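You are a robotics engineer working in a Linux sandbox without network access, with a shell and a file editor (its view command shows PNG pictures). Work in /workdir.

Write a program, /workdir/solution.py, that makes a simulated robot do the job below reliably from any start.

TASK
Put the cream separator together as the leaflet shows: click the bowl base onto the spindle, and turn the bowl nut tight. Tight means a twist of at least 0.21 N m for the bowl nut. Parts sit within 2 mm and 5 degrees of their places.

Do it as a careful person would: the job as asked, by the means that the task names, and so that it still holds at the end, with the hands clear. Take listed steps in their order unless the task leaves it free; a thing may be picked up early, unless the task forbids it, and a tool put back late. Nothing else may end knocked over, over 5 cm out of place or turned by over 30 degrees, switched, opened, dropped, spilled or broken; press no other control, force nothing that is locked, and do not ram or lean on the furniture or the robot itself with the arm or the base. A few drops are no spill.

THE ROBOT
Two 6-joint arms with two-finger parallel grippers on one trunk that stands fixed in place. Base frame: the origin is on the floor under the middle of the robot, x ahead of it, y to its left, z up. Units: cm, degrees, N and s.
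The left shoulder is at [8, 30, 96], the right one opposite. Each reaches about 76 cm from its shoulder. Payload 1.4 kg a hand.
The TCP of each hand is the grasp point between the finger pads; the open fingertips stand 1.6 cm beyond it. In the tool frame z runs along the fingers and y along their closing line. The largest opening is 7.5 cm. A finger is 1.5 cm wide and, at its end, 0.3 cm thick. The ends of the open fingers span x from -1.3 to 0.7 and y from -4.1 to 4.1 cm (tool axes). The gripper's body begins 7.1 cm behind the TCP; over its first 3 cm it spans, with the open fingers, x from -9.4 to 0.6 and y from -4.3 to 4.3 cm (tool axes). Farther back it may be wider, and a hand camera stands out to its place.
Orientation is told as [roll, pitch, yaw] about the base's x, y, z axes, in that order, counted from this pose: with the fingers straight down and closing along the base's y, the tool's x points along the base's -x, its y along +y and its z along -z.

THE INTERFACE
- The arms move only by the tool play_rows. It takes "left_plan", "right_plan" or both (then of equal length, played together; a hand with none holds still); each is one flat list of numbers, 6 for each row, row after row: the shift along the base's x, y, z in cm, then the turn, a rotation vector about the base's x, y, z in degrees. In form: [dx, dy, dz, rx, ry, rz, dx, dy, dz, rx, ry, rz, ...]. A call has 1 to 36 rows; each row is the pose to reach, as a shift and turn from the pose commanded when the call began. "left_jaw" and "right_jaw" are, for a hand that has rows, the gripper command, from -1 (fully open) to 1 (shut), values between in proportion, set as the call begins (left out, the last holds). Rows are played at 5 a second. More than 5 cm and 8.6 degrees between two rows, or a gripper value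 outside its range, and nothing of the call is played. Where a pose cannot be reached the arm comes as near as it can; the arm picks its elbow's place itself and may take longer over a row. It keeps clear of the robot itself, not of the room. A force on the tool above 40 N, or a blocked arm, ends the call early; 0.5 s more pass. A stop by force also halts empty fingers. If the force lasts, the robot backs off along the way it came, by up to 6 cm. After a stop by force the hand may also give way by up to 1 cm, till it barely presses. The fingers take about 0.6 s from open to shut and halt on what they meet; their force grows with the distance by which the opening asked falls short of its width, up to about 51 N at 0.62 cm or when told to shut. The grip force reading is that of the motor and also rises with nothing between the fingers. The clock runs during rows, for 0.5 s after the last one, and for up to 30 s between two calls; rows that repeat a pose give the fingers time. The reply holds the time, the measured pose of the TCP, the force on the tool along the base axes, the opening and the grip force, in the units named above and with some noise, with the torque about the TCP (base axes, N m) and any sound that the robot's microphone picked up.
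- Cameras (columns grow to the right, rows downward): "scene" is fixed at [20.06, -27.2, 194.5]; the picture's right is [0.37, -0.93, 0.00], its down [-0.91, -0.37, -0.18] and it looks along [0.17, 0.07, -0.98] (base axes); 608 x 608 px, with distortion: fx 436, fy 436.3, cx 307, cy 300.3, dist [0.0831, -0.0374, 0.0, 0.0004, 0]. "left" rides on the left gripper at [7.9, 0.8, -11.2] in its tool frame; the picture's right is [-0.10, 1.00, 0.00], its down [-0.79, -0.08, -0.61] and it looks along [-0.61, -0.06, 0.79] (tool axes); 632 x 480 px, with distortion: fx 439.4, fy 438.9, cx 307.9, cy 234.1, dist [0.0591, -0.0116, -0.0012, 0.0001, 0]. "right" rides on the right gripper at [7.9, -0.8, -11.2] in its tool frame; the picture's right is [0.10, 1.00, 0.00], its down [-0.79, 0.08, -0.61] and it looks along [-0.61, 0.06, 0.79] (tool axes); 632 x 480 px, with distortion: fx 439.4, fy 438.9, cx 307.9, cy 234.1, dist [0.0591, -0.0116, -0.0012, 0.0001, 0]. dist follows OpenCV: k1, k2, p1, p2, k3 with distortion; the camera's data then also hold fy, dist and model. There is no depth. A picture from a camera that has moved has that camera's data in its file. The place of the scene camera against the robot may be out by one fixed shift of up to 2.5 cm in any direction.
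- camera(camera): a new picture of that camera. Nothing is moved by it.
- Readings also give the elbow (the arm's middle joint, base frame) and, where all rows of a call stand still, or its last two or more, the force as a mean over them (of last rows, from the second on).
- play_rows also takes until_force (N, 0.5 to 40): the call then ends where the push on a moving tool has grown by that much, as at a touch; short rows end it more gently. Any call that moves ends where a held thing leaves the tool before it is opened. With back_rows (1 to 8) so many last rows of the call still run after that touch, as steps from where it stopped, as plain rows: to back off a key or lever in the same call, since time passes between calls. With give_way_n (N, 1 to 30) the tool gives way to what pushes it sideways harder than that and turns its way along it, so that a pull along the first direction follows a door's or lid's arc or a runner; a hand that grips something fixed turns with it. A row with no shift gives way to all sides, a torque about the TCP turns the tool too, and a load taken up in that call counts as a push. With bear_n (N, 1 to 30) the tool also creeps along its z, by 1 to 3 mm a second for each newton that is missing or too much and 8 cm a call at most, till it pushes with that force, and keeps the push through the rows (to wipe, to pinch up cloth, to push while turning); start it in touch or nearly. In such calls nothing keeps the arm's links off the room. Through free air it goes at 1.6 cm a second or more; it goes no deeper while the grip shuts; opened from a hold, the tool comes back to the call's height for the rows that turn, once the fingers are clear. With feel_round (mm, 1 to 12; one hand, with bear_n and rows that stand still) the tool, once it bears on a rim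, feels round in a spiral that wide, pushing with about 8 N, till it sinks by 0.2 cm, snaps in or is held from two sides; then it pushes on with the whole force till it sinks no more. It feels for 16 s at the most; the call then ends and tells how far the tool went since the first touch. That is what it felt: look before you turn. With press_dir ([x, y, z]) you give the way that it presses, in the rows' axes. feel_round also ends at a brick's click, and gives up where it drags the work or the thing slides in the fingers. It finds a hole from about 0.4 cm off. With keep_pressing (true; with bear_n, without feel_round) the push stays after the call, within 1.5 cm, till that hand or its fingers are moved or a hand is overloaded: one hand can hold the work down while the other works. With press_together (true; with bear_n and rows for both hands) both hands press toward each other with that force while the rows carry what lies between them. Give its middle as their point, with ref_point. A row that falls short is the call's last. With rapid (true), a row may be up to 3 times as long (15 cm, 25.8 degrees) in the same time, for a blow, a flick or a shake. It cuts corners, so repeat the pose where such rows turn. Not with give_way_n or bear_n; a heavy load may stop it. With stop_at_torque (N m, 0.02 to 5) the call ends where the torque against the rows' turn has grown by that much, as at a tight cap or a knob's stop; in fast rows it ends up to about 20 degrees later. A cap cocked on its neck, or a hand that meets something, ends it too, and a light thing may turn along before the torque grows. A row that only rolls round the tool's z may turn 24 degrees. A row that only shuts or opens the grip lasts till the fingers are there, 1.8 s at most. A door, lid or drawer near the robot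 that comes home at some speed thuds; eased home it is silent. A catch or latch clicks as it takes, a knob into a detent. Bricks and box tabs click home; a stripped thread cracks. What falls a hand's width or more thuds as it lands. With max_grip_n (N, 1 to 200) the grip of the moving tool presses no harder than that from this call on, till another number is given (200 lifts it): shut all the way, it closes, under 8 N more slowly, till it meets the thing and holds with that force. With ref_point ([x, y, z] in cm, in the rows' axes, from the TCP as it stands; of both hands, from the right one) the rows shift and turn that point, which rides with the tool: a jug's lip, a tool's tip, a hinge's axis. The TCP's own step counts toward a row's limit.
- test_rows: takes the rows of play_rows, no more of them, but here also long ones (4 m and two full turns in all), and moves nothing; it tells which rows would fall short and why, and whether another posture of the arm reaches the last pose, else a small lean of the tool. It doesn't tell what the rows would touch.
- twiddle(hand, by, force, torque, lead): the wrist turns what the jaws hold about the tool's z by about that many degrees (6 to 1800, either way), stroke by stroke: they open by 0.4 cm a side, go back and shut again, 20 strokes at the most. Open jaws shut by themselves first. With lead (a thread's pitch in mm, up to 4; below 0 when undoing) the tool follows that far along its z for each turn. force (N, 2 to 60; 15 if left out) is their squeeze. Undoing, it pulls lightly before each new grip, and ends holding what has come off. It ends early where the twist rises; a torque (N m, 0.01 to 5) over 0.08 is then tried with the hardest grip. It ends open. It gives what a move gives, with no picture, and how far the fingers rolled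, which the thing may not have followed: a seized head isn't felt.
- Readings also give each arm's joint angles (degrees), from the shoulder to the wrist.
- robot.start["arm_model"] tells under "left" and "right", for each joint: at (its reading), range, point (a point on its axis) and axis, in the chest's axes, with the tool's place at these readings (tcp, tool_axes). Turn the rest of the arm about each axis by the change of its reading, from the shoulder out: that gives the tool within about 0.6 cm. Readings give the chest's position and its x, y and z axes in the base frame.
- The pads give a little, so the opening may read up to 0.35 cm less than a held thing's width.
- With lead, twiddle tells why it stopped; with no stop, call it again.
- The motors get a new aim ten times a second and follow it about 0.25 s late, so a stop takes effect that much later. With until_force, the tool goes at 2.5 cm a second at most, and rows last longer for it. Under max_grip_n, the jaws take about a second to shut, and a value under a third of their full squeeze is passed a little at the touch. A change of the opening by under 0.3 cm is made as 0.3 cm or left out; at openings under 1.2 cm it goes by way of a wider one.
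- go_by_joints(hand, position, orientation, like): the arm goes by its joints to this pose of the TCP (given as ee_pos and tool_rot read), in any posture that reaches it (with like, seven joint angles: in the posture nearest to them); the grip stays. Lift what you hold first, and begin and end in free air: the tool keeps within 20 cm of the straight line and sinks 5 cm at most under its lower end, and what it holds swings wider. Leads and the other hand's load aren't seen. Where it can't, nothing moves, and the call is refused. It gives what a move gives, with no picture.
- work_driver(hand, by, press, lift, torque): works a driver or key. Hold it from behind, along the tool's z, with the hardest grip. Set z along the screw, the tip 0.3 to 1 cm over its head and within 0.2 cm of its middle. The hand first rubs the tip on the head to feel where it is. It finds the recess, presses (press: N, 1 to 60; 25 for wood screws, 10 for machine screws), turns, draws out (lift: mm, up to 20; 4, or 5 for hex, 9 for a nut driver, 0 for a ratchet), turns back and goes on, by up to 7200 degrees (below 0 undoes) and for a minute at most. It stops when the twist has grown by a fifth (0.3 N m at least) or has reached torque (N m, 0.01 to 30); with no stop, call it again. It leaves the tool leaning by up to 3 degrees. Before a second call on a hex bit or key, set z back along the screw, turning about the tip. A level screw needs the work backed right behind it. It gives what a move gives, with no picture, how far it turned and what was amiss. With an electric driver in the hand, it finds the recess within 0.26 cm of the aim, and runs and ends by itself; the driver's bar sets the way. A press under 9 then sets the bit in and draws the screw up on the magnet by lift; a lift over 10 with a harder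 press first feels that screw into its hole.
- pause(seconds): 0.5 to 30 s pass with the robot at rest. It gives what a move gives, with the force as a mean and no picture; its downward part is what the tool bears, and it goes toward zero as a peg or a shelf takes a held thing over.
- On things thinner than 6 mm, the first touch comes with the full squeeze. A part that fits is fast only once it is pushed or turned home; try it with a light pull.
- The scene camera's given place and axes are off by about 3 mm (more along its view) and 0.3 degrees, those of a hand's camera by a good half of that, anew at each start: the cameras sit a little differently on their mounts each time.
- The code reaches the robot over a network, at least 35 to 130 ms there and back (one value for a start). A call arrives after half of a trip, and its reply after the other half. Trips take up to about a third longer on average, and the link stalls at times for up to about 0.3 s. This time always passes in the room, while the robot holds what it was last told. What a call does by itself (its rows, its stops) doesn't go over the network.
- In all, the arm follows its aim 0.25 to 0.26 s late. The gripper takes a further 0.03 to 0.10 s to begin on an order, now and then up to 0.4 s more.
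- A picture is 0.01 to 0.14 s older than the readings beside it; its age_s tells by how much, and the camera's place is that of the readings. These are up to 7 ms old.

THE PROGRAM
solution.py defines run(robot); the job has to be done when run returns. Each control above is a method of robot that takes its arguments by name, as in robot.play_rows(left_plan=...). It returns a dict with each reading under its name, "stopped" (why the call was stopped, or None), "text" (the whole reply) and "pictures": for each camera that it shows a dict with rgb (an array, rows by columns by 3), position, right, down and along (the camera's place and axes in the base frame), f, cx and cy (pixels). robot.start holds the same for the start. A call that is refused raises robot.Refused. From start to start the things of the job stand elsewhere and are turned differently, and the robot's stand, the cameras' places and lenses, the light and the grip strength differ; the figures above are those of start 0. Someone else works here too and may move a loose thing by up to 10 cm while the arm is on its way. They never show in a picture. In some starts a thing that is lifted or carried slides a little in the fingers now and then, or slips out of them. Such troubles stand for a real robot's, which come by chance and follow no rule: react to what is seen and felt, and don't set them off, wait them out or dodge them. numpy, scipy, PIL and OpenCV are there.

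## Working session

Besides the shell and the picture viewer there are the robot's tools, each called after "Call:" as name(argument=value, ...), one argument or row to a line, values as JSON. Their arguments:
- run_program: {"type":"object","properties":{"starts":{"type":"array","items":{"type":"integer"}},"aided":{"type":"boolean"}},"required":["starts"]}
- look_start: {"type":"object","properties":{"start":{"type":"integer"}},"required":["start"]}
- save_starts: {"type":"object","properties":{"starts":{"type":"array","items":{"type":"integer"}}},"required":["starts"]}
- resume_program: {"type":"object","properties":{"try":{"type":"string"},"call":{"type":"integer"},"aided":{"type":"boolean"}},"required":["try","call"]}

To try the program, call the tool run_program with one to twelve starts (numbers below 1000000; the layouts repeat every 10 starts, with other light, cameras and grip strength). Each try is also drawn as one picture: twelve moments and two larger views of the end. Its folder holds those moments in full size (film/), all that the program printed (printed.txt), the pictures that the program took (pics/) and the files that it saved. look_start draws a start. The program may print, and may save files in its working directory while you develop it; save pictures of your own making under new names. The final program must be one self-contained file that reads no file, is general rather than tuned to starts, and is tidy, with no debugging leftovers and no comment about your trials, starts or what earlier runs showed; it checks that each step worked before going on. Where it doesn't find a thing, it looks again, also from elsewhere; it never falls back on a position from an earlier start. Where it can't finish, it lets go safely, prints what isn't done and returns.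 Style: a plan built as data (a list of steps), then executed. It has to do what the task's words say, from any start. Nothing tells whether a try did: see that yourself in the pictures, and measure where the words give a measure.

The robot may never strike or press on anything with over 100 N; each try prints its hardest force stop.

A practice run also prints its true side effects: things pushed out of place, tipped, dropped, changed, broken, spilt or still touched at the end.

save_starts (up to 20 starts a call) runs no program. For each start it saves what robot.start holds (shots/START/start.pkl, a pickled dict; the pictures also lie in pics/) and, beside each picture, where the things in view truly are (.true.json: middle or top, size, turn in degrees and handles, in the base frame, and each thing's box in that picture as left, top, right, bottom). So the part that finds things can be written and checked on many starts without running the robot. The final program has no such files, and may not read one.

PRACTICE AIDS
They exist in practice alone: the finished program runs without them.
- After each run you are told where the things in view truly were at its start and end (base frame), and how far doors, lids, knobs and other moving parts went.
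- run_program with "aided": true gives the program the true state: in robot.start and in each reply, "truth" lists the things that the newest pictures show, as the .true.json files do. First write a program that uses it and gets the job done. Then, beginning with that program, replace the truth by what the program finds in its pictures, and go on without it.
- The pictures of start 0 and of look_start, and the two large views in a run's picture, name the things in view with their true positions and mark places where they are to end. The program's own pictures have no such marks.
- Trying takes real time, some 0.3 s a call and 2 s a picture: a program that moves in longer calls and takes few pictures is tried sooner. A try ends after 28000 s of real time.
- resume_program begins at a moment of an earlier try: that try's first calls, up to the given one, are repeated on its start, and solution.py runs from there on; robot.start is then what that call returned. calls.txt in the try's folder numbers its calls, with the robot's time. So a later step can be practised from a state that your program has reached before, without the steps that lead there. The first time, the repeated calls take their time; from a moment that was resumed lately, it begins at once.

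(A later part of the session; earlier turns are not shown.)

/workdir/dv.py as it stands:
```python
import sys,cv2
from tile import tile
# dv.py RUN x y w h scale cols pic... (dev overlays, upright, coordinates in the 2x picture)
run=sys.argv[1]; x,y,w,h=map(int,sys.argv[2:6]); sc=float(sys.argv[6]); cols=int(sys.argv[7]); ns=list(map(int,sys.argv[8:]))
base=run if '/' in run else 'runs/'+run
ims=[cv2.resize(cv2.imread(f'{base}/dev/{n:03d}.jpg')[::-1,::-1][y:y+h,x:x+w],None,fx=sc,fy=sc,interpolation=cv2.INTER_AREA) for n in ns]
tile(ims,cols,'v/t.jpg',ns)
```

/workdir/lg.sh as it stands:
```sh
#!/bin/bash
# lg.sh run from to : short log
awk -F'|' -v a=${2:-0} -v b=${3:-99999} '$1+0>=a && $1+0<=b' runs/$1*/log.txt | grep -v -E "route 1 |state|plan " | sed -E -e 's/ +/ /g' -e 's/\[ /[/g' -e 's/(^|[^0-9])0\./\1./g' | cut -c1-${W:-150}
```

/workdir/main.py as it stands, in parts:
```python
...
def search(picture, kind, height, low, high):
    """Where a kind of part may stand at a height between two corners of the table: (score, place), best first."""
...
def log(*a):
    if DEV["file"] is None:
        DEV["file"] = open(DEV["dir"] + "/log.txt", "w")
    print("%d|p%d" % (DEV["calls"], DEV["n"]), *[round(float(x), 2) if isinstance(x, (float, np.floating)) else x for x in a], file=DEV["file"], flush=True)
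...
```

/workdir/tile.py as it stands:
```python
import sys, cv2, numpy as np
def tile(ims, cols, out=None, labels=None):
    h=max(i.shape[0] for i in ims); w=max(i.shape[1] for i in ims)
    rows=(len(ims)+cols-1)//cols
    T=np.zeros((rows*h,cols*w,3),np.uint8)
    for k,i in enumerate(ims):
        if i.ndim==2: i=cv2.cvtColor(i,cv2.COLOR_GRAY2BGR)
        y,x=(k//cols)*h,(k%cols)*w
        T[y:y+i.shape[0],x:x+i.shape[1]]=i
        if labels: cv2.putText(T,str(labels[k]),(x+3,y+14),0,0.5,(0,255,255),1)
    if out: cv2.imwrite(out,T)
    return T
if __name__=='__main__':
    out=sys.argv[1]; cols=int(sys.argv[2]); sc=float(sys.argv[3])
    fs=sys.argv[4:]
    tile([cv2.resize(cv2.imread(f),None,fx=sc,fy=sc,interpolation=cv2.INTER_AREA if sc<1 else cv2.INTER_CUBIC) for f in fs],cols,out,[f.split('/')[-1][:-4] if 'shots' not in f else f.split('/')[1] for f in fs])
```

```bash
cd /workdir; cat devpre.py | head -90; cat mock.py | head -80
```

```text
# ---------------------------------------------------------------- DEV
import pickle, time, os, traceback
np.set_printoptions(precision=2, suppress=True, linewidth=220)
DEV = {"n": 0, "file": None, "pics": True, "t": 0, "calls": 0, "dir": "."}
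def log(*a):
    if DEV["file"] is None:
        DEV["file"] = open(DEV["dir"] + "/log.txt", "w")
    print("%d|p%d" % (DEV["calls"], DEV["n"]), *[round(float(x), 2) if isinstance(x, (float, np.floating)) else x for x in a], file=DEV["file"], flush=True)
def dev_shares(shares):
    return " ".join("%s%d" % (t.kind.split()[0 if "spout" in t.kind or "top" == t.kind[:3] else -1][:4], s * 100) for t, s in shares.items())
def dev_picture(world, picture, extra=()):
    DEV["n"] += 1
    with open(DEV["dir"] + "/poses.pkl", "ab") as f:
        pickle.dump((DEV["calls"], DEV["n"], picture.pose, picture.free[::2, ::2].tobytes() if 0 else None, [(t.kind, t.pose, t.fitted) for t in world.standing()],
                     [(a.side, a.pose(), a.opening, a.load and a.load.kind, a.hold) for a in world.arms]), f)
    if not DEV["pics"]:
        return
    im = cv2.resize(np.ascontiguousarray(picture.rgb[..., ::-1]), None, fx=2, fy=2, interpolation=cv2.INTER_CUBIC)
    def dots(points, colour):
        for x, y in picture.project(points) * 2 + .5:
            cv2.circle(im, (int(x * 8), int(y * 8)), 6, colour, -1, cv2.LINE_AA, 3)
    for thing, outline in world.outlines(picture, world.standing()).items():
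        dots(placed(outline, thing.pose)[:, 0], (0, 255, 0))
    held = [(a.load.shape, a.pose() @ a.hold) for a in world.arms if a.load]
    for shape, pose in held + list(extra):
        dots(placed(picture.outline(shape, pose, []), pose)[:, 0], (255, 0, 255))
    os.makedirs(DEV["dir"] + "/dev", exist_ok=True)
    cv2.imwrite(DEV["dir"] + "/dev/%03d.jpg" % DEV["n"], im, [cv2.IMWRITE_JPEG_QUALITY, 80])
class DevPickler(pickle.Pickler):
    def persistent_id(self, o):
        if o is DEV.get("robot"): return "robot"
        if isinstance(o, type) and globals().get(o.__name__) is o: return "class:" + o.__name__
        if isinstance(o, Shape): return "shape:" + [k for k, v in SHAPES.items() if v is o][0]
class DevUnpickler(pickle.Unpickler):
    def persistent_load(self, p):
        return DEV.get("robot") if p == "robot" else globals()[p[6:]] if p[:6] == "class:" else SHAPES[p[6:]]
def dev_state(job, **more):
    os.makedirs(DEV["dir"] + "/state", exist_ok=True)
    with open(DEV["dir"] + "/state/%04d.pkl" % DEV["calls"], "wb") as f:
        DevPickler(f, 2).dump(dict(job=job, n=DEV["n"], step=DEV.get("step"), **more))
    log("   state", DEV["calls"])
def dev_load(run, call):
    import glob
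    s = DevUnpickler(open(glob.glob("/workdir/runs/%s*/state/%04d.pkl" % (run, call))[0], "rb")).load()
    DEV["calls"], DEV["n"], DEV["step"] = call, s["n"], s["step"]
    for a in s["job"].world.arms: a.__dict__.pop("strain", None)
    return s
def dev_truth(world, part, pose):
    T = DEV.get("truth") or {}
    out = []
    below = [(t.kind, t.pose) for t in world.standing() if t.fitted and t is not part and t.kind in ("bowl guard", "skim spout", "cream spout", "float chamber", "milk float", "milk tank")]
    for kind, p in [(part.kind, pose)] + below[-6:]:
        e = carry(p, UP * SHAPES[kind].height / 2) - np.append(world.drive.place[:2], 0)
        name = kind.split()[0 if "spout" in kind else -1]
        if kind in T and kind != "cone disc":
            t = T[kind]; c = np.array(t["centre"], float); yaw = float(t["yaw"])
            c[:2] -= {"skim spout": 2.715, "cream spout": 2.065}.get(kind, 0) * np.array([math.cos(math.radians(yaw)), math.sin(math.radians(yaw))])
            out.append("%s est %s true %s t%s%s" % (name, np.round(e, 2), np.round(c, 2), t["tilt"], " yaw %.1f/%.1f" % (bearing(p[:, 0]) - world.drive.yaw, yaw) if "spout" in kind else ""))
        else:
            out.append("%s est %s" % (name, np.round(e, 2)))
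    if T: log("   TRUTH", " | ".join(out))
import pickle,time,sys,copy,os
import main
from main import *
main.LAG[:]=0; main.PLAY[:]=0
DEV['pics']=False; main.dev_picture=lambda *a:None; main.dev_state=lambda *a,**k:None
class Refused(Exception): pass
class Mock:
    Refused=Refused
    def __init__(s,st,scene):
        s.start=st; s.scene=scene; s.r=dict(st); s.t=0; s.job=None
        s.ch={h:Chain(st,h) for h in HANDS}; s.q={h:s.ch[h].home for h in HANDS}
        s.cmd={h:frame(Rotation.from_euler("xyz",st[h+"_tool_rot"],degrees=True).as_matrix()@FINGERS_DOWN,st[h+"_ee_pos"]) for h in HANDS}
    def play_rows(s,**k):
        DEV['calls']+=1
        h='left' if 'left_plan' in k else 'right'; rows=np.array(k[h+'_plan']).reshape(-1,6)
        assert len(rows)<=36
        P=nudged(s.cmd[h],rows); d=step_between(np.concatenate([s.cmd[h][None],P[:-1]]),P)
        if length(d[:,:3]).max()>5 or length(d[:,3:]).max()>8.6: raise Refused('row %s'%d.round(1))
        s.cmd[h]=P[-1]; s.t+=len(rows)/5+.7
        r=s.r=dict(s.r); r['text']='heard: snap'; r['stopped']=None
        r[h+'_ee_pos']=P[-1][:3,3].tolist(); r[h+'_tool_rot']=Rotation.from_matrix(P[-1][:3,:3]@FINGERS_DOWN).as_euler('xyz',degrees=True).tolist()
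        if h+'_jaw' in k: r[h+'_gripper_width']=max((1-k[h+'_jaw'])/2*7.5, GRIPS[DEV['kind']].width if k[h+'_jaw']==1 else 0)
        if 'stop_at_torque' in k:
            nut=s.job.world.standing('bowl nut')
            if nut:
                s.job.world.belief.mean[nut[0].cells[2]]=max(nut[0].place[2]-.3,90.7); r[h+'_torque']=[0,0,.4*(nut[0].place[2]<90.75)]
        return r
    def camera(s,camera):
        DEV['calls']+=1; s.t+=1
        return {'pictures':{camera:s.scene if camera=='scene' else s.start['pictures'][camera]}}
def study(self,picture,camera,trust=1,rough=True): return {t:.8 for t in self.outlines(picture,self.standing())}, .8
World.study=study; Arm.find_fingers=lambda *a:None
Picture.measure=lambda self,shape,guess,*a:(guess,.8)
_fa=facing
main.facing=lambda p,s,pl,about=0,span=180: _fa(p,s,pl) if span==180 else about
def spot(self,picture,part,centre,shares): part.standing=True; shares[part]=.8
World.spot=spot
_let=Job.let_go
def let_go(self,leg):
    part=leg.arm.load; _let(self,leg)
    if part.kind=='cone disc': self.world.belief.mean[part.cells[2]]=leg.site.place[2]
    if part.kind=='bowl seal': self.world.belief.mean[part.cells[2]]=leg.site.place[2]+.6
Job.let_go=let_go
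_ins=Job.inspect
def inspect(self,arm,part,site):
    ok=_ins(self,arm,part,site)
    if part.kind=='bowl seal' and part.miss[2]>.3: part.miss[3]=8
    return ok
Job.inspect=inspect
for s in map(int,sys.argv[1:]):
    os.makedirs(f'v/m{s}',exist_ok=True); DEV.update(dir=f'v/m{s}',file=None,calls=0)
    st,out=pickle.load(open(f'runs/010_start{s}/log.pkl','rb'))
    R=Mock(st,out[0][2]['pictures']['scene']); job=R.job=Job(R); t0=time.time()
    tr={x['name']:np.array(x['centre']) for x in out[0][2]['truth']}
    _so=share_out
    def so(wanted,hits):
        G=_so(wanted,hits); off=np.append(np.median([tr[k][:2]-pl[:2] for k,pl in G if k in tr and k not in('cone disc','skim spout','cream spout','drive unit')],0),0)
        job.world.belief.mean[job.world.scene.cells[:3]]=off; so.off=off
        return G
    main.share_out=so
    _en=World.enter
    def study0(self,picture,camera,trust=1,rough=True):
        if not rough:
            for t in self.things: self.belief.mean[t.cells[:3]]+=so.off
        return study(self,picture,camera)
    World.study=study0
    job.survey()
    for step in [PLAN[i] for i in eval(os.environ.get('STEPS','range(20)'))]:
        DEV['kind']=step.kind
        try: job.fit(step)
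        except Trouble as e: print(s,'FAILED',step.kind,e)
    job.park(*job.world.arms)
    print(s,'cpu',round(time.time()-t0),'sim',round(R.t),'calls',DEV['calls'],flush=True)
```

```bash
cd /workdir; W=200 ./lg.sh 025_start73 262 300 | cut -c1-200; python3 dv.py 025_start73 380 330 520 420 0.9 3 75 76 77 78 79 97
```

```text
262|p71 shut [.12 .02 -.11] 4.91 12.9
264|p72 look left jump [-.01 .01 -.02 . .02 . ] peg65 peg72 peg56 peg46 tank74 skim61
264|p72 load .83 moved [-.07 -. -.01 -.11 -.27 .08] tilt .28 opening 4.91
264|p72 route 2 .0
266|p72 settle [.03 -.08 -.13] err [-.04 -.5 .71 -.7 .11 .27] bias [. . . . . .]
267|p72 again .45 .4
267|p72 nudged peg [-.19 -.5 . -. . . ] .12 .57
267|p73 look left jump [-.13 -.05 -.06 -.09 .11 -.14] floa34 top94 peg51 nut56 peg56 peg16 seal59 stan64 base30 skim68 cham35 unit25
267|p73 load .86 moved [.01 -. .04 -.16 1.36 .11] tilt 1.9 opening 4.91
267|p73 aim 0 .44
268|p73 settle [.07 -.08 -.23] err [.1 -.64 .53 -.18 .38 .11] bias [. . . . . .]
269|p74 look left jump [-.01 .01 -.01 .06 .02 -.09] floa67 top80 guar95 peg61 nut65 peg57 peg35 seal88 stan82 base64 skim66 cham34 unit78
269|p74 load .79 moved [-.01 . .02 -.11 .07 .08] tilt .39 opening 4.91
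269|p74 aim 1 .17
269|p74 TRUTH disc est [-17.38 16.43 78.61]
271|p75 look left jump [.01 . -. .06 .02 -. ] floa60 top85 nut65 peg65 peg27 stan75 skim68 cham41 unit67
271|p75 load .78 moved [-.08 -. .01 -.1 2.32 .08] tilt 2.83 opening 4.91
271|p75 lowered [.04 -.06 .42] 2.83 [-1.2, 2.3, 4.4]
271|p75 TRUTH disc est [-17.42 16.48 77.18]
272|p75 circled [-.05 -.02 .13]
274|p76 look left jump [.02 .02 -.05 .02 .02 -. ] floa62 top87 nut62 peg46 peg24 stan86 skim64 cham38 unit76
274|p76 load .56 moved [-.45 .01 -.39 .48 3.27 -.46] tilt 3.77 opening 4.91
274|p76 lowered [.11 .04 .66] 3.77 [-.8, 1.7, 2.2]
274|p76 TRUTH disc est [-17.3 16.52 77.43]
277|p76 settle [-.01 -.04 -.19] err [.15 -.42 .29 -.16 .52 .1 ] bias [. . . . . .]
278|p76 nudged peg [.15 -.2 . -. -. -. ] .28 .59
278|p77 look left jump [-.03 -.02 -. .01 -. -.07] floa60 top81 guar100 disc55 peg44 nut65 disc76 peg53 dist21 disc78 peg59 seal90 stan86 base66 skim61 cham28 unit79
278|p77 load .6 moved [.34 .01 .33 -.18 5.39 .17] tilt 5.63 opening 4.91
278|p77 aim 0 .18
278|p77 TRUTH disc est [-17.45 16.49 78.21]
280|p78 look left jump [-.02 -.02 -.03 -.06 -.01 -.01] floa77 top84 guar94 disc80 disc69 nut93 disc93 dist17 disc69 peg52 seal87 stan94 disc88 base79 skim72 cham62 unit74
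280|p78 load .83 moved [.12 .01 -.06 -.42 10.84 .52] tilt 10.61 opening 4.91
280|p78 lowered [.07 .02 .18] 10.61 [-1.7, .8, 1.9]
280|p78 TRUTH disc est [-17.29 16.46 76.93]
282|p78 LEG cone disc right 40 0 swing -3.47 2.6 to [58.84 -13.03 86.44] elbow 108.01 69.53
283|p78 route 2 .0
286|p78 settle [-.04 .64 -.16] err [-.5 -.94 1. -.42 .1 -.55] bias [-.01 -.4 -.85 -.52 .12 -.03]
287|p78 settle [.16 .07 .01] err [.16 -.23 .38 -.05 .23 -.1 ] bias [-.41 -1.15 -.05 -.85 .2 -.47]
288|p78 spot cone disc [41.42 3.55 76.1 ] [41.18 3.77 76.1 ] .29
288|p79 look right jump [.02 .01 -.05 -.04 -.14 -.05] top76 peg70 peg67 peg22 peg51 disc28 peg55 peg59 tank68 skim61
288|p79 TROUBLE the cone disc is not where it was 
288|p79 FIND cone disc [41.42 3.55 76.1 ] True
288|p79 route 2 .0
292|p80 look left jump [.01 .16 -.06 .16 -.03 .13] top75 peg47 peg28 peg50 skim79 unit65
292|p80 spot cone disc [41.44 3.52 76.1 ] [42.23 2.85 74. ] .42
294|p80 FIND cone disc [41.59 3.59 76.1 ] True
296|p80 again .52 .58
296|p80 nudged skim spout [-.11 .07 -. -. -. -1.66] .45 .88
296|p81 look left jump [-.04 -.05 -.01 .02 -. -.1 ] top90 peg50 peg29 peg44 skim88 unit65
296|p81 spot cone disc [41.44 3.52 76.1 ] [41.63 3.32 76.1 ] .41
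296|p81 FIND cone disc [42.14 3.98 74. ] True
298|p81 again .54 .64
298|p82 look left jump [-.06 -.12 -.02 .01 -.04 -.18] top82 peg60 peg36 peg50 skim80 unit74
298|p82 spot cone disc [41.48 3.49 76.09] [42.06 2.83 74. ] .43
298|p82 FIND cone disc [80.32 11.88 74. ] False
298|p82 FIND cone disc [85.08 43.44 74. ] False
298|p82 FIND cone disc [46.88 -75. 74. ] True
```

View /workdir/v/t.jpg

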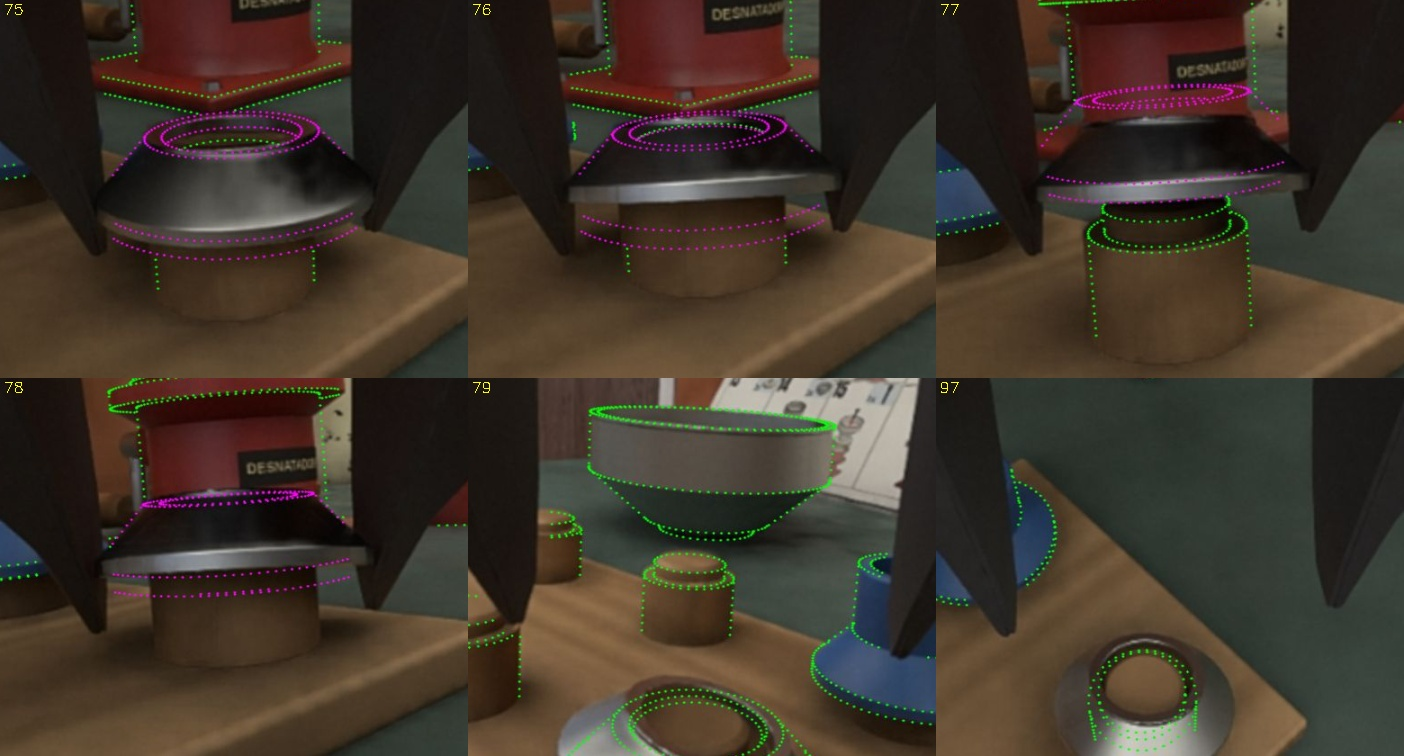

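```bash
cd /workdir; for r in 70 78; do echo == $r; n=$(grep -n "LEG tank stopper" runs/025_start$r/log.txt | tail -1 | cut -d: -f2 | cut -d'|' -f1); W=170 ./lg.sh 025_start$r $n | grep -v -E "TRUTH|settle|trim" | head -48; done
```

```text
== 70
644|p165 LEG tank stopper right 45 0 swing 3.47 3.29 to [48.93 -32.53 95.42] elbow 84.87 90.89
649|p165 again .34 .49
649|p165 spot tank stopper [48.89 -32.59 97.44] False 0
649|p166 look right jump [-.15 -.03 -.02 -.09 .05 -.01] stop14 tank71
649|p166 TROUBLE the tank stopper is not where it was 
653|p166 again .48 .58
653|p167 look right jump [-.18 .04 -.01 -.05 -.11 .01] stop76 tank51 cham77
653|p167 left [-.02 -.04 .1 ] .85 [-.01 .01 .05 .62 .6 . ]
== 78
747|p185 look right jump [-.01 .03 .02 .01 -.03 .03] tank70
747|p185 left [.01 -.04 -.02] .84 [-.04 -.07 .01 -.31 .4 . ]
747|p185 LEG tank stopper right 60 0 swing -.62 2.57 to [58.53 -12.39 95.42] elbow 47.03 80.38
748|p185 route 2 .0
753|p186 look right jump [. -.02 .02 -. -.01 -.01] stop76
753|p186 aim 0 .23
756|p187 look right jump [.01 .04 -.01 . -. .03] stop78
756|p187 aim 1 .06
759|p187 shut [-.03 .04 -.27] 2.07 48.7
761|p187 picture not matched 
761|p188 look right jump [. . . . . .] 
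761|p188 load .75 moved [-. -.05 .05 .17 .12 -.3 ] tilt .9 opening 2.07
761|p188 route 2 .0
764|p189 look right jump [-.01 -.03 -.02 -. -.04 -.02] tank72
764|p189 load .74 moved [-. . . -.01 .22 .02] tilt .41 opening 2.07
764|p189 aim 0 .18
768|p190 look right jump [-. -.05 -.01 -. -.02 -.04] tank75
768|p190 load .81 moved [-.02 .01 .03 -.05 -.07 .09] tilt .2 opening 2.07
768|p190 aim 1 .04
770|p191 look right jump [-.01 .06 -. .01 -.01 .05] tank68
770|p191 load .74 moved [.07 .01 .23 -.03 -1.5 .05] tilt 1.9 opening 2.07
770|p191 lowered [.24 -.12 1.1 ] 1.9 [1.6, 1.1, .9]
773|p192 look right jump [-.02 .04 .03 -.02 -.04 .04] tank68
773|p192 load .67 moved [-.09 -.01 -.21 .04 1.21 -.06] tilt .47 opening 2.07
773|p192 press 12 [.04 -.05 1.1 ] .47 [-.4, .1, 1.9]
776|p193 look right jump [-.01 .01 -.03 .01 . .01] tank72
776|p193 load .64 moved [. .01 -.01 -.03 .37 .06] tilt .23 opening 2.07
776|p193 press 19 [. .12 .62] .23 [-.6, -.1, -1.5]
779|p194 look right jump [.01 -.01 . .01 -.01 -.01] tank84
779|p194 load .7 moved [-.02 . .02 -.01 -.03 .02] tilt 1.03 opening 2.07
779|p194 press 19 [.07 .14 .59] 1.03 [-.2, .3, 1.0]
782|p195 look right jump [-.01 -.02 -.03 -.02 -.01 -.02] tank86
782|p195 load .62 moved [-.94 . 1.2 .02 -13.29 -.04] tilt 13.22 opening 2.07
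782|p195 press 26 [1.34 .08 .21] 13.22 [-.1, .7, -.4]
785|p195 again .17 .16
785|p195 picture not matched tank16
785|p196 look right jump [. . . . . .] tank0
785|p196 load .49 moved [-.01 . .01 .01 -.25 -.02] tilt 2.51 opening 2.07
785|p196 press 26 [.94 .18 .32] 2.51 [.6, -.1, 1.2]
787|p196 STOPPED stopped in row 17 (right hand): the arm was blocked; the commanded pose is now the measured one
787|p196 []
788|p196 again .21 .21
788|p196 picture not matched tank21
788|p197 look right jump [. . . . . .] tank0
788|p197 load .56 moved [.87 -.01 -1.1 .06 12.38 -.08] tilt 9.87 opening 2.07
788|p197 press 33 [.01 -.04 .15] 9.87 [1.6, -1.0, 1.0]
790|p197 STOPPED stopped in row 17 (right hand): the arm was blocked; the commanded pose is now the measured one
790|p197 []
```

```bash
cd /workdir; python3 dv.py 025_start78 200 100 860 800 0.52 3 190 191 194 195 196 197; W=170 ./lg.sh 025_start70 600 644 | grep -v -E "TRUTH|settle|trim" | tail -36
```

```text
621|p158 look right jump [-.03 -. .03 .01 .02 -.01] tank54
621|p158 load .57 moved [.23 -. -1.11 .01 10.15 -.03] tilt 9.6 opening 2.09
621|p158 lowered [-.94 -.18 1.59] 9.6 [-1.0, -.1, 2.0]
622|p158 circled [-.32 .09 1.07]
624|p158 again .06 .06
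624|p158 picture not matched tank6
624|p159 look right jump [. . . . . .] tank0
624|p159 lowered [-.2 -.06 1.04] .61 [-2.9, .7, 1.9]
627|p159 again .05 .05
627|p159 picture not matched tank4
627|p160 look right jump [. . . . . .] tank0
627|p160 press 12 [-.08 -.12 .98] .71 [-6.6, -.3, 2.9]
630|p160 again .08 .08
630|p160 picture not matched tank7
630|p161 look right jump [. . . . . .] tank0
630|p161 press 19 [-.14 -.05 .56] .45 [-3.8, .4, 1.9]
633|p161 again .12 .11
633|p161 picture not matched tank11
633|p162 look right jump [. . . . . .] tank0
633|p162 press 19 [-.09 .07 .49] 1.06 [-3.9, -1.1, 1.4]
635|p162 STOPPED stopped in row 17 (right hand): the arm was blocked; the commanded pose is now the measured one
635|p162 []
636|p162 again .16 .16
636|p162 picture not matched tank15
636|p163 look right jump [. . . . . .] tank0
636|p163 press 26 [.09 .1 -.11] 1.11 [-4.8, .2, 1.6]
638|p163 STOPPED stopped in row 17 (right hand): the arm was blocked; the commanded pose is now the measured one
638|p163 []
639|p163 again .39 .43
639|p164 look right jump [.01 -.1 .08 -. .03 -.11] tank39
639|p164 press 33 [-.07 .13 -.16] 1.91 [-2.0, -.2, 3.8]
642|p164 again .28 .46
642|p165 look right jump [-.17 -.03 -.06 -.06 -.03 -.01] tank45
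642|p165 left [-. -. .66] .73 [-.05 -.06 2.02 -6.08 -1.65 .09]
642|p165 TROUBLE the tank stopper does not sit in its place 
644|p165 LEG tank stopper right 45 0 swing 3.47 3.29 to [48.93 -32.53 95.42] elbow 84.87 90.89
```

View /workdir/v/t.jpg

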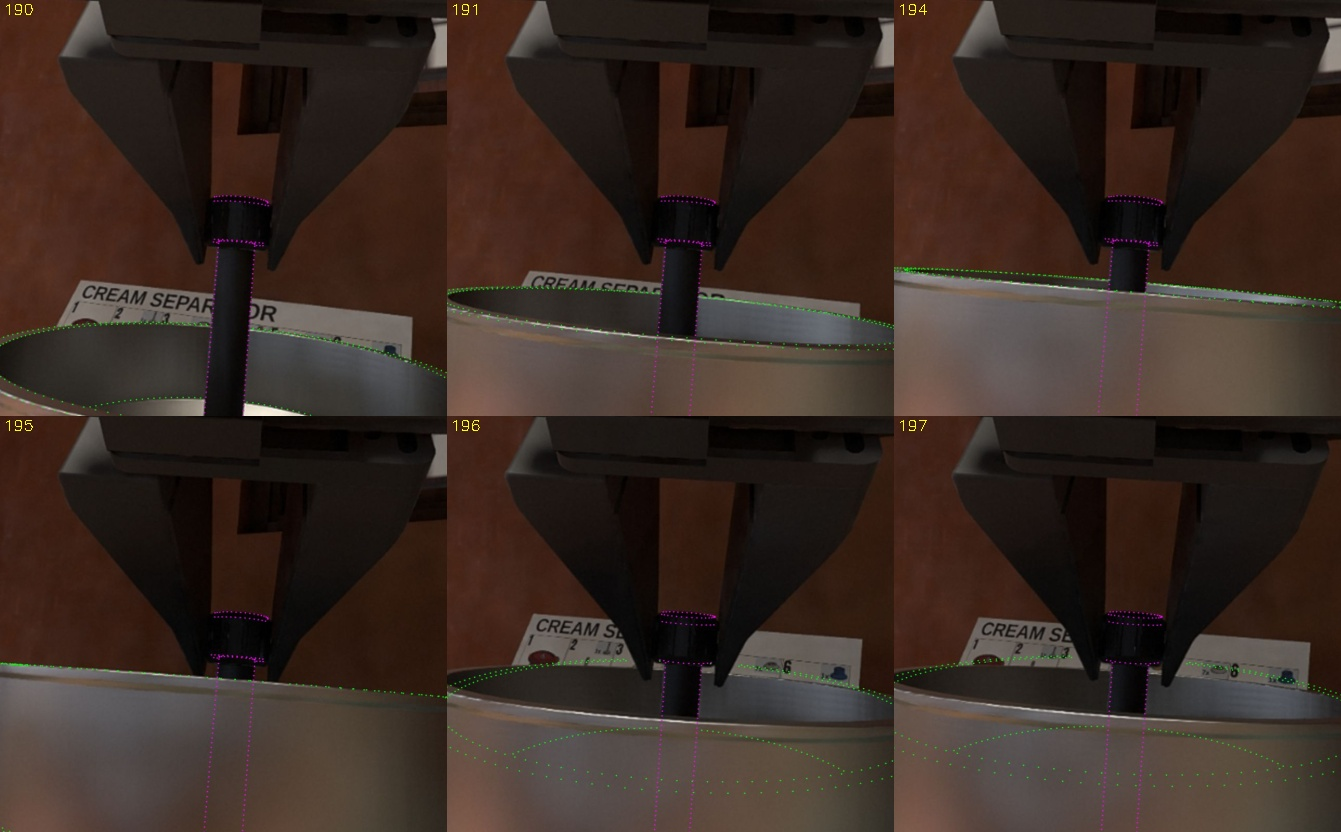

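```bash
cd /workdir; for r in 70 71 72 75 76 77 78 79; do echo == $r; a=$(grep "LEG milk float" runs/025_start$r/log.txt | tail -1 | cut -d'|' -f1); b=$(grep "LEG milk tank" runs/025_start$r/log.txt | head -1 | cut -d'|' -f1); W=400 ./lg.sh 025_start$r $a $b | grep -E "LEG milk float|aim|brink|lowered|left|circled|TRUTH" | sed -E 's/\| (guard|skim|cream)[^|]*//g' | tail -7 | cut -c1-190; done
```

```text
== 70
570|p143 aim 0 .17
573|p144 aim 1 .08
573|p144 TRUTH float est [-.09 . 97.18] true [48.5 -33. 97.1] t2 | chamber est [-.04 .03 93. ] true [48.4 -32.9 93. ] t0
575|p145 lowered [.01 -.04 .2 ] .18 [.6, -.6, .3]
575|p145 TRUTH float est [. -.01 93.95] true [48.6 -33. 93.8] t2 | chamber est [-.02 .03 93.01] true [48.4 -32.9 93. ] t0
578|p146 left [.02 -.03 .01] .88 [.03 -.04 .05 .14 -1.89 . ]
578|p146 TRUTH float est [-.01 -.03 93.8 ] true [48.5 -33. 93.8] t0 | chamber est [-.02 .03 93.01] true [48.4 -32.9 93. ] t0
== 71
653|p159 aim 1 .04
653|p159 TRUTH float est [-.02 .02 97.06] true [58.6 -13. 97. ] t1 | chamber est [.02 .01 92.98] true [58.6 -13. 93. ] t0 
655|p160 lowered [.04 .03 .05] .1 [1.4, .1, .0]
655|p160 TRUTH float est [.04 .05 93.8 ] true [58.7 -12.9 93.8] t1 | chamber est [.02 .01 92.97] true [58.6 -13. 93. ] t0 
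658|p161 left [-.02 -. -.02] .85 [.01 .01 -.03 .57 -.97 . ]
658|p161 TRUTH float est [.01 .01 93.72] true [58.6 -12.9 93.8] t0 | chamber est [.03 .01 92.97] true [58.6 -13. 93. ] t0 
658|p161 LEG milk tank left 40 -1 swing -23.69 -9.28 to [41.98 -14. 74. ] elbow 49.53 79.32
== 72
977|p205 aim 1 .05
977|p205 TRUTH float est [-.04 .01 97.05] true [58.4 -13. 97. ] t1 | chamber est [-.05 -.07 92.95] true [58.4 -13.1 93. ] t0
979|p206 lowered [-.03 .08 .11] .1 [3.5, 1.1, -.2]
979|p206 TRUTH float est [-.09 .04 93.86] true [58.3 -13. 93.8] t1 | chamber est [-.05 -.06 92.95] true [58.4 -13.1 93. ] t0
982|p207 left [-.03 .02 -.02] .9 [-.02 .04 -.07 .8 -1.44 . ]
982|p207 TRUTH float est [-.07 -. 93.68] true [58.3 -13. 93.8] t0 | chamber est [-.05 -.06 92.95] true [58.4 -13.1 93. ] t0
982|p207 LEG milk tank left 35 -1 swing -5.96 -5.97 to [40.87 -18. 74. ] elbow 60.3 57.01
== 75
651|p157 aim 0 .06
651|p157 TRUTH float est [.01 -.02 96.98] true [58.5 -13. 96.9] t2 | chamber est [-.04 .03 93. ] true [58.4 -13. 93. ] t0
653|p158 lowered [.24 -.05 .05] .55 [3.3, 1.0, 3.0]
653|p158 TRUTH float est [.22 .04 93.8 ] true [58.7 -12.9 93.8] t0 | chamber est [-.03 .03 92.99] true [58.5 -13. 93. ] t0
656|p159 left [.08 -.03 .04] .77 [.11 -.04 .07 .66 -1.24 . ]
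656|p159 TRUTH float est [.07 -.03 93.82] true [58.7 -12.9 93.7] t0 | chamber est [-.03 .03 92.99] true [58.5 -13. 93. ] t0
656|p159 LEG milk tank left 35 -1 swing -5.31 -8.14 to [42.12 -16. 74. ] elbow 56.53 62.87
== 76
726|p183 aim 1 .11
726|p183 TRUTH float est [.06 .02 97.16] true [58.5 -13. 97.1] t1 | chamber est [-.05 -.02 92.99] true [58.4 -13. 93. ] t0
728|p184 lowered [-.02 .01 .08] .31 [3.0, .0, .8]
728|p184 TRUTH float est [-.05 . 93.83] true [58.3 -13. 93.8] t1 | chamber est [-.04 -.01 93. ] true [58.4 -13. 93. ] t0
731|p185 left [-.04 -.02 -.03] .88 [-.02 -.01 -.09 .76 -1.17 . ]
731|p185 TRUTH float est [-.07 -.03 93.66] true [58.3 -13. 93.7] t0 | chamber est [-.05 -.01 93. ] true [58.4 -13. 93. ] t0
731|p185 LEG milk tank left 40 -1 swing -13.14 -9.66 to [42.49 -14. 74. ] elbow 53.09 80.19
== 77
799|p176 aim 1 .04
799|p176 TRUTH float est [-.02 .07 97.28] true [58.5 -12.9 97.2] t1 | chamber est [-.01 .09 92.99] true [58.5 -12.9 93. ] t0
801|p177 lowered [-.01 .06 .26] .37 [2.7, 1.3, .4]
801|p177 TRUTH float est [-.02 .12 94.01] true [58.5 -12.9 93.9] t1 | chamber est [. .09 93. ] true [58.5 -12.9 93. ] t0
804|p178 left [. .02 . ] .8 [.03 .03 .01 .42 -1.16 . ]
804|p178 TRUTH float est [.01 .06 93.76] true [58.5 -12.9 93.8] t0 | chamber est [.01 .09 92.99] true [58.5 -12.9 93. ] t0
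804|p178 LEG milk tank left 30 -1 swing -15.46 -4.29 to [43.09 -8. 74. ] elbow 52.27 77.65
== 78
693|p172 aim 1 .1
693|p172 TRUTH float est [-.07 -.08 97.14] true [58.5 -13. 96.9] t2 | chamber est [.03 -.04 93. ] true [58.5 -13. 93. ] t0
695|p173 lowered [.13 -.01 .29] .63 [-2.3, -1.2, 1.9]
695|p173 TRUTH float est [.14 . 94.04] true [58.7 -12.9 93.9] t3 | chamber est [.04 -.04 93. ] true [58.5 -13. 93. ] t0
698|p174 left [-. -. .] .56 [.01 .01 .06 -.54 1.37 . ]
698|p174 TRUTH float est [.06 -.01 93.81] true [58.7 -12.9 93.8] t0 | chamber est [.04 -.04 93.01] true [58.5 -13. 93. ] t0
698|p174 LEG milk tank left 35 -1 swing -14.37 -11.13 to [42.66 -12. 74. ] elbow 53.8 78.79
== 79
780|p184 aim 0 .08
780|p184 TRUTH float est [-.03 .04 96.83] true [58.5 -13. 96.7] t2 | chamber est [-.06 -.02 92.98] true [58.4 -13.1 93. ] t0 
782|p185 lowered [.14 .09 .08] .24 [1.9, .1, .2]
782|p185 TRUTH float est [.08 .11 93.83] true [58.6 -12.9 93.8] t1 | chamber est [-.06 -.03 92.98] true [58.4 -13.1 93. ] t0 
785|p186 left [-.01 .08 .01] .69 [.01 .1 .04 .77 -1.05 . ]
785|p186 TRUTH float est [-.04 .08 93.79] true [58.6 -12.9 93.8] t0 | chamber est [-.06 -.02 92.97] true [58.4 -13.1 93. ] t0 
785|p186 LEG milk tank left 35 -1 swing -6.05 -4.62 to [43.5 -8. 74. ] elbow 53.99 84.7
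```

```bash
cd /workdir; cat > ls.py <<'E'
import sys,re,glob,collections,numpy as np
S=collections.defaultdict(list)
for d in sorted(glob.glob('runs/%s*'%sys.argv[1])):
    kind=None
    for l in open(d+'/log.txt'):
        m=re.search(r'LEG (.*?) (left|right)',l)
        if m: kind=m.group(1)
        m=re.search(r'load ([\d.]+) moved \[(.*?)\] tilt ([\d.]+)',l)
        if m:
            v=np.array(m.group(2).split(),float); S[kind].append(float(m.group(1)))
            if np.linalg.norm(v[3:])>5 or np.linalg.norm(v[:3])>.6: print(d[-2:],l.split()[0],kind,m.group(1),v,m.group(3))
for k,v in S.items(): print(k,len(v),np.percentile(v,[2,10,25,50,90]).round(2))
E
python3 ls.py 025
```

```text
70 621|p158 tank stopper 0.57 [ 2.300e-01 -0.000e+00 -1.110e+00  1.000e-02  1.015e+01 -3.000e-02] 9.6
71 62|p20 bowl seal 0.5 [-1.000e-02 -1.000e-02 -5.000e-02  7.800e-01  1.072e+01 -1.570e+00] 10.8
72 165|p46 cone disc 0.6 [-5.000e-02  0.000e+00 -8.000e-02 -1.000e-02  1.148e+01  1.000e-02] 11.91
72 175|p49 cone disc 0.88 [ 0.09  0.01  0.04  0.09 -5.89 -0.14] 5.85
72 193|p54 cone disc 0.55 [-0.01  0.   -0.12 -0.23  7.62  0.26] 7.53
72 196|p55 cone disc 0.55 [ 0.25 -0.    0.12 -0.97 11.35  1.54] 11.55
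72 198|p56 cone disc 0.45 [ -0.1   -0.     0.06   0.1  -11.46  -0.16] 13.71
72 201|p57 cone disc 0.57 [ 0.02 -0.   -0.09 -0.7  10.31  1.09] 10.66
72 213|p60 cone disc 0.74 [-4.000e-02  1.000e-02 -5.000e-02  1.500e-01  1.218e+01 -1.700e-01] 12.74
72 301|p83 cone disc 0.57 [ 0.2   0.    0.3  -0.06 21.38  0.06] 21.7
72 304|p84 cone disc 0.51 [ -0.13   0.     0.07   0.16 -12.19  -0.27] 11.97
73 278|p77 cone disc 0.6 [ 0.34  0.01  0.33 -0.18  5.39  0.17] 5.63
73 280|p78 cone disc 0.83 [ 1.200e-01  1.000e-02 -6.000e-02 -4.200e-01  1.084e+01  5.200e-01] 10.61
74 156|p46 cone disc 0.64 [-1.100e-01  1.000e-02  1.500e-01 -6.900e-01  1.186e+01  8.600e-01] 12.28
75 231|p65 cone disc 0.46 [ 0.47  0.    0.2  -0.59 24.11  0.62] 25.0
75 236|p67 cone disc 0.47 [ -0.62  -0.09  -0.08  -0.42 -24.07   0.38] 25.6
75 240|p68 cone disc 0.54 [ 1.01  0.06  0.79  0.16 -3.65 -0.11] 4.3
76 319|p93 cone disc 0.98 [-0.22  0.   -0.1   0.21 14.88 -0.23] 14.64
76 322|p94 cone disc 0.84 [-0.02  0.   -0.07 -0.06 10.64  0.11] 10.63
77 142|p43 cone disc 0.94 [-1.300e-01  1.000e-02 -2.600e-01 -1.240e+00  1.017e+01  1.470e+00] 10.53
77 157|p47 cone disc 0.78 [ 0.03  0.    0.03  0.13  5.02 -0.14] 5.75
78 782|p195 tank stopper 0.62 [ -0.94   0.     1.2    0.02 -13.29  -0.04] 13.22
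78 788|p197 tank stopper 0.56 [ 8.700e-01 -1.000e-02 -1.100e+00  6.000e-02  1.238e+01 -8.000e-02] 9.87
bowl base 39 [0.6  0.63 0.66 0.7  0.76]
bowl seal 55 [0.58 0.61 0.74 0.8  0.87]
milk distributor 41 [0.8  0.81 0.83 0.85 0.88]
cone disc 292 [0.52 0.64 0.75 0.8  0.91]
top disc 30 [0.6  0.73 0.77 0.81 0.84]
bowl hood 67 [0.79 0.84 0.87 0.9  0.94]
bowl nut 46 [0.9  0.91 0.92 0.95 0.98]
bowl guard 85 [0.71 0.77 0.82 0.85 0.94]
skim spout 63 [0.7  0.73 0.76 0.8  0.9 ]
cream spout 53 [0.66 0.7  0.72 0.75 0.82]
float chamber 33 [0.73 0.76 0.78 0.8  0.86]
milk float 22 [0.53 0.59 0.61 0.64 0.66]
milk tank 58 [0.57 0.67 0.71 0.77 0.85]
tank stopper 81 [0.57 0.61 0.74 0.85 0.92]
```

```bash
cd /workdir; W=150 ./lg.sh 025_start72 180 216 | grep -v -E "TRUTH|settle|trim|look"; W=150 ./lg.sh 025_start75 222 250 | grep -v -E "TRUTH|settle|trim|look"; python3 dv.py 025_start72 380 250 520 500 0.65 4 53 54 55 56 57 58 59 60; cp v/t.jpg v/t1.jpg;  python3 dv.py 025_start75 380 250 520 500 0.65 4 63 64 65 66 67 68 69 70
```

```text
182|p51 aim 0 .35
185|p52 aim 1 .15
188|p52 shut [.02 .23 -.13] 4.78 14.4
190|p52 again .37 .53
190|p52 nudged cone disc [-.13 -.02 -. . -. -. ] .4 .74
190|p53 load .56 moved [-.01 -.01 .01 -.3 -.21 .29] tilt .74 opening 4.78
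190|p53 route 6 .0
193|p54 load .55 moved [-.01 . -.12 -.23 7.62 .26] tilt 7.53 opening 4.78
193|p54 aim 0 .21
196|p55 load .55 moved [.25 -. .12 -.97 11.35 1.54] tilt 11.55 opening 4.78
196|p55 aim 1 .12
198|p56 load .45 moved [-.1 -. .06 .1 -11.46 -.16] tilt 13.71 opening 4.78
198|p56 lowered [.44 .07 2.12] 13.71 [-1.0, -.2, 3.2]
199|p56 circled [-.24 -.03 .77]
201|p57 load .57 moved [.02 -. -.09 -.7 10.31 1.09] tilt 10.66 opening 4.75
201|p57 lowered [-.09 .02 .86] 10.66 [-.5, -.7, 1.0]
204|p58 left [-.03 -.03 -.04] .76 [-.02 -.03 -.04 -.17 .07 . ]
204|p58 LEG cone disc right 40 0 swing -19.44 2.0 to [58.27 -13.04 85.61] elbow 72.58 73.61
208|p59 aim 0 .06
211|p59 shut [.02 .33 -.24] 4.85 9.9
213|p59 again .49 .59
213|p60 load .74 moved [-.04 .01 -.05 .15 12.18 -.17] tilt 12.74 opening 4.83
213|p60 route 2 .0
216|p61 load .74 moved [.03 .01 .02 .12 1.8 -.19] tilt 1.66 opening 4.83
216|p61 aim 0 .18
226|p64 aim 1 .14
229|p64 shut [.06 .1 -.19] 4.71 15.4
231|p64 again .42 .61
231|p64 nudged peg [.05 .1 . . -. -. ] .43 .7
231|p65 load .46 moved [.47 . .2 -.59 24.11 .62] tilt 25.0 opening 4.71
231|p65 route 3 .0
234|p66 load .52 moved [.01 .01 -.02 -.23 -.07 .39] tilt .18 opening 4.71
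234|p66 aim 0 .16
236|p67 load .47 moved [-.62 -.09 -.08 -.42 -24.07 .38] tilt 25.6 opening 4.71
236|p67 lowered [.59 .07 1.9 ] 25.6 [.4, .5, 1.2]
238|p67 circled [.3 .08 1.03]
240|p68 load .54 moved [1.01 .06 .79 .16 -3.65 -.11] tilt 4.3 opening 4.69
240|p68 lowered [.01 .06 -.44] 4.3 [1.9, .8, 2.2]
243|p69 left [.04 .01 .02] .93 [. .01 .01 1.04 2.15 -. ]
243|p69 LEG cone disc right 40 0 swing 2.8 2.06 to [58.17 -12.72 86.44] elbow 53.13 73.99
244|p69 route 26 .23
248|p70 aim 0 .23
250|p71 aim 1 .08
```

View /workdir/v/t1.jpg

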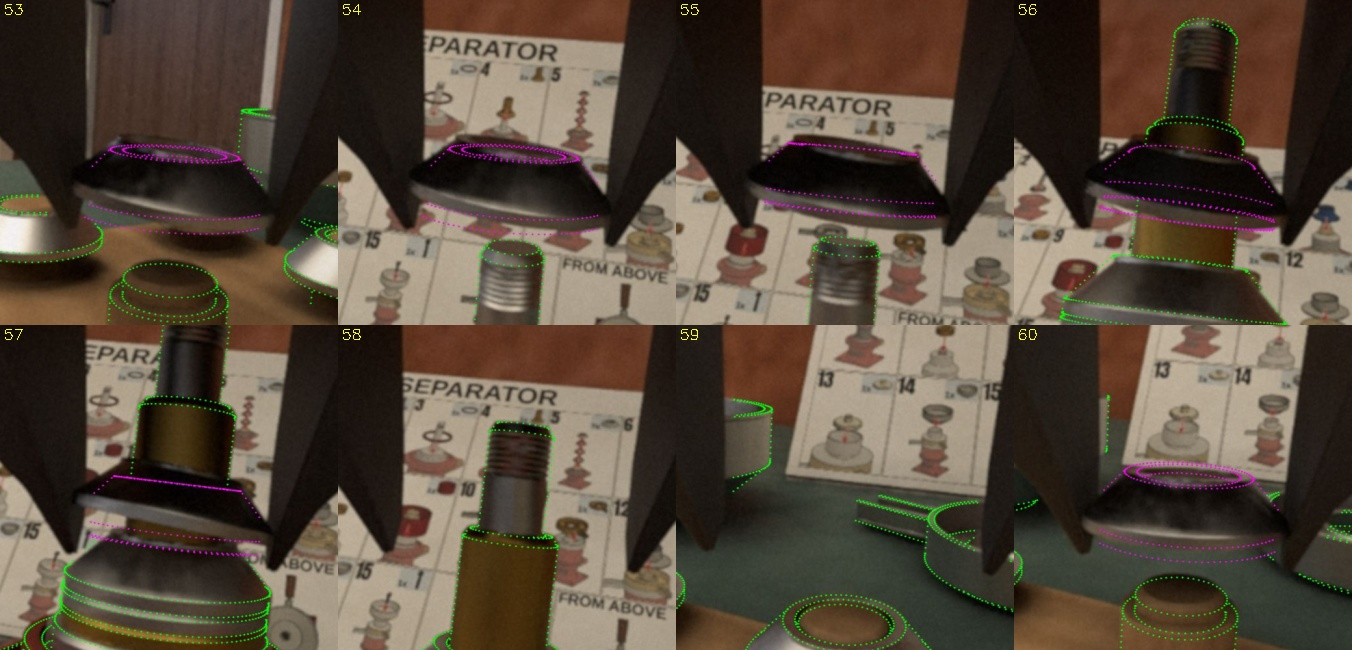

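View /workdir/v/t.jpg

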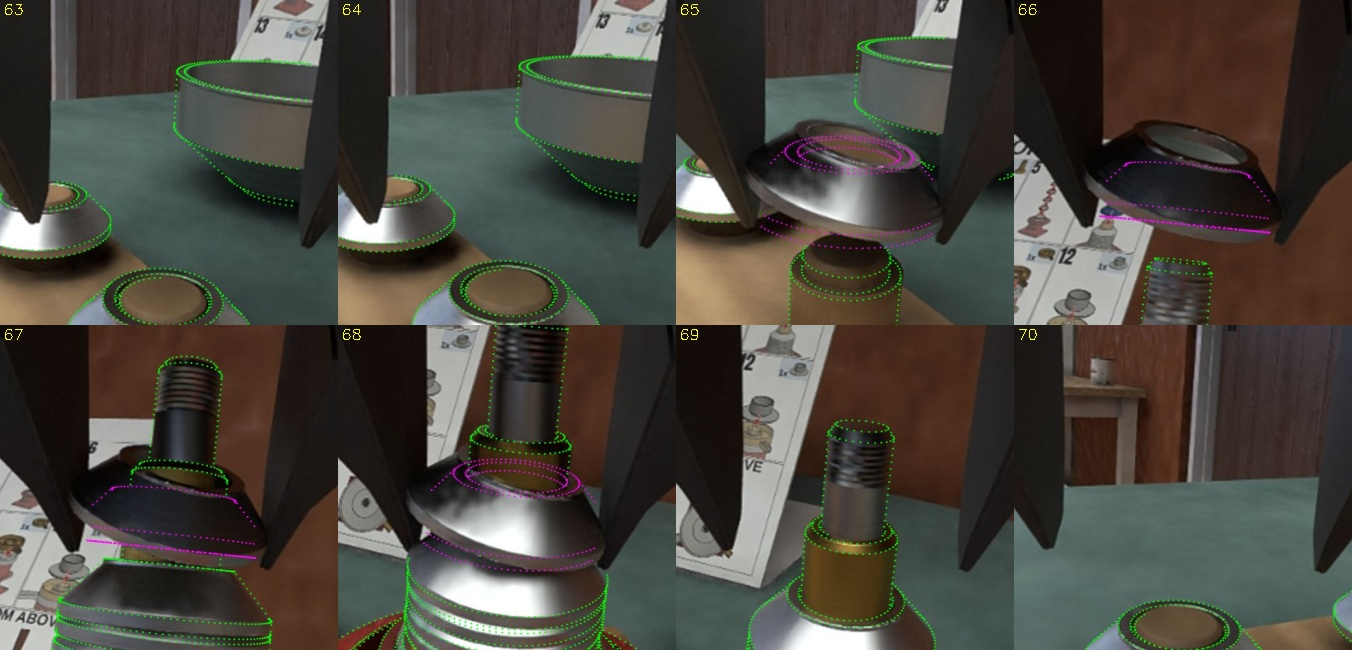

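```bash
cd /workdir; cat tape.py; cat fl.py; cat build.py; cp -r src src_bak5
```

```text
import pickle,glob,sys
def tape(run):
    f=open(glob.glob(f'/workdir/runs/{run}*/tape.pkl')[0],'rb')
    while True:
        try: yield pickle.load(f)
        except EOFError: return
if __name__=='__main__':
    for n,name,kw,r in tape(sys.argv[1]):
        if str(n) in sys.argv[2:]: print(n,name,{k:(len(v)//6 if isinstance(v,list) and 'plan' in k else v) for k,v in kw.items()},r['stopped'],'\n'.join(l for l in r['text'].splitlines() if not l.startswith(('left','chest'))))
import re,sys,glob,numpy as np
for f in sorted(sum([glob.glob(f'runs/{a}*/log.txt') for a in sys.argv[1:]],[])):
    s=int(f.split('start')[1].split('/')[0]); ax=np.array((48.5,-33.0) if s%10==0 else (58.47,-13.0)); on=False
    az=np.arctan2(*(ax-[6,-30])[::-1]); R=np.array([[np.cos(az),np.sin(az)],[-np.sin(az),np.cos(az)]])
    for l in open(f):
        m=re.search(r'LEG (\w+) (\w+) (\w+) (\d+)',l)
        if m: on=m[2]=='float'; p=np.radians(int(m[4])); moves=[]; low=None
        if not on: continue
        m=re.search(r'load \S+ moved \[(.*?)\] tilt (\S+)',l)
        if m: v=list(map(float,m[1].split())); moves.append('%d/%.0f'%(round(100*(-np.cos(p)*v[0]+np.sin(p)*v[2])),float(m[2])))
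        if 'lowered' in l: low=True
        m=re.search(r'float est \[(.*?)\] true \[(.*?)\].*chamber est \[(.*?)\] true \[(.*?)\]',l)
        if m and low:
            e,t,ce,ct=[np.array(list(map(float,g.split())))[:2] for g in m.groups()]
            print(s,'held' if low is True else 'left',' '.join(moves) if low is True else '','| est',np.round(100*R@e),'true',np.round(100*R@(t-ax)),'chamber est',np.round(100*R@ce),'true',np.round(100*R@(ct-ax))); low=1
import glob,re,sys
src=''.join(open(f).read() for f in sorted(glob.glob('/workdir/src/*.py'))).rstrip()+'\n'
open('/workdir/main.py','w').write(src+open('/workdir/devpre.py').read())
if 'dev' in sys.argv: open('/workdir/solution.py','w').write(src+open('/workdir/devpre.py').read()+open('/workdir/devrun.py').read())
if 'final' in sys.argv: open('/workdir/solution.py','w').write(''.join(l for l in src.splitlines(True) if not l.rstrip().endswith('# DEV')))
```

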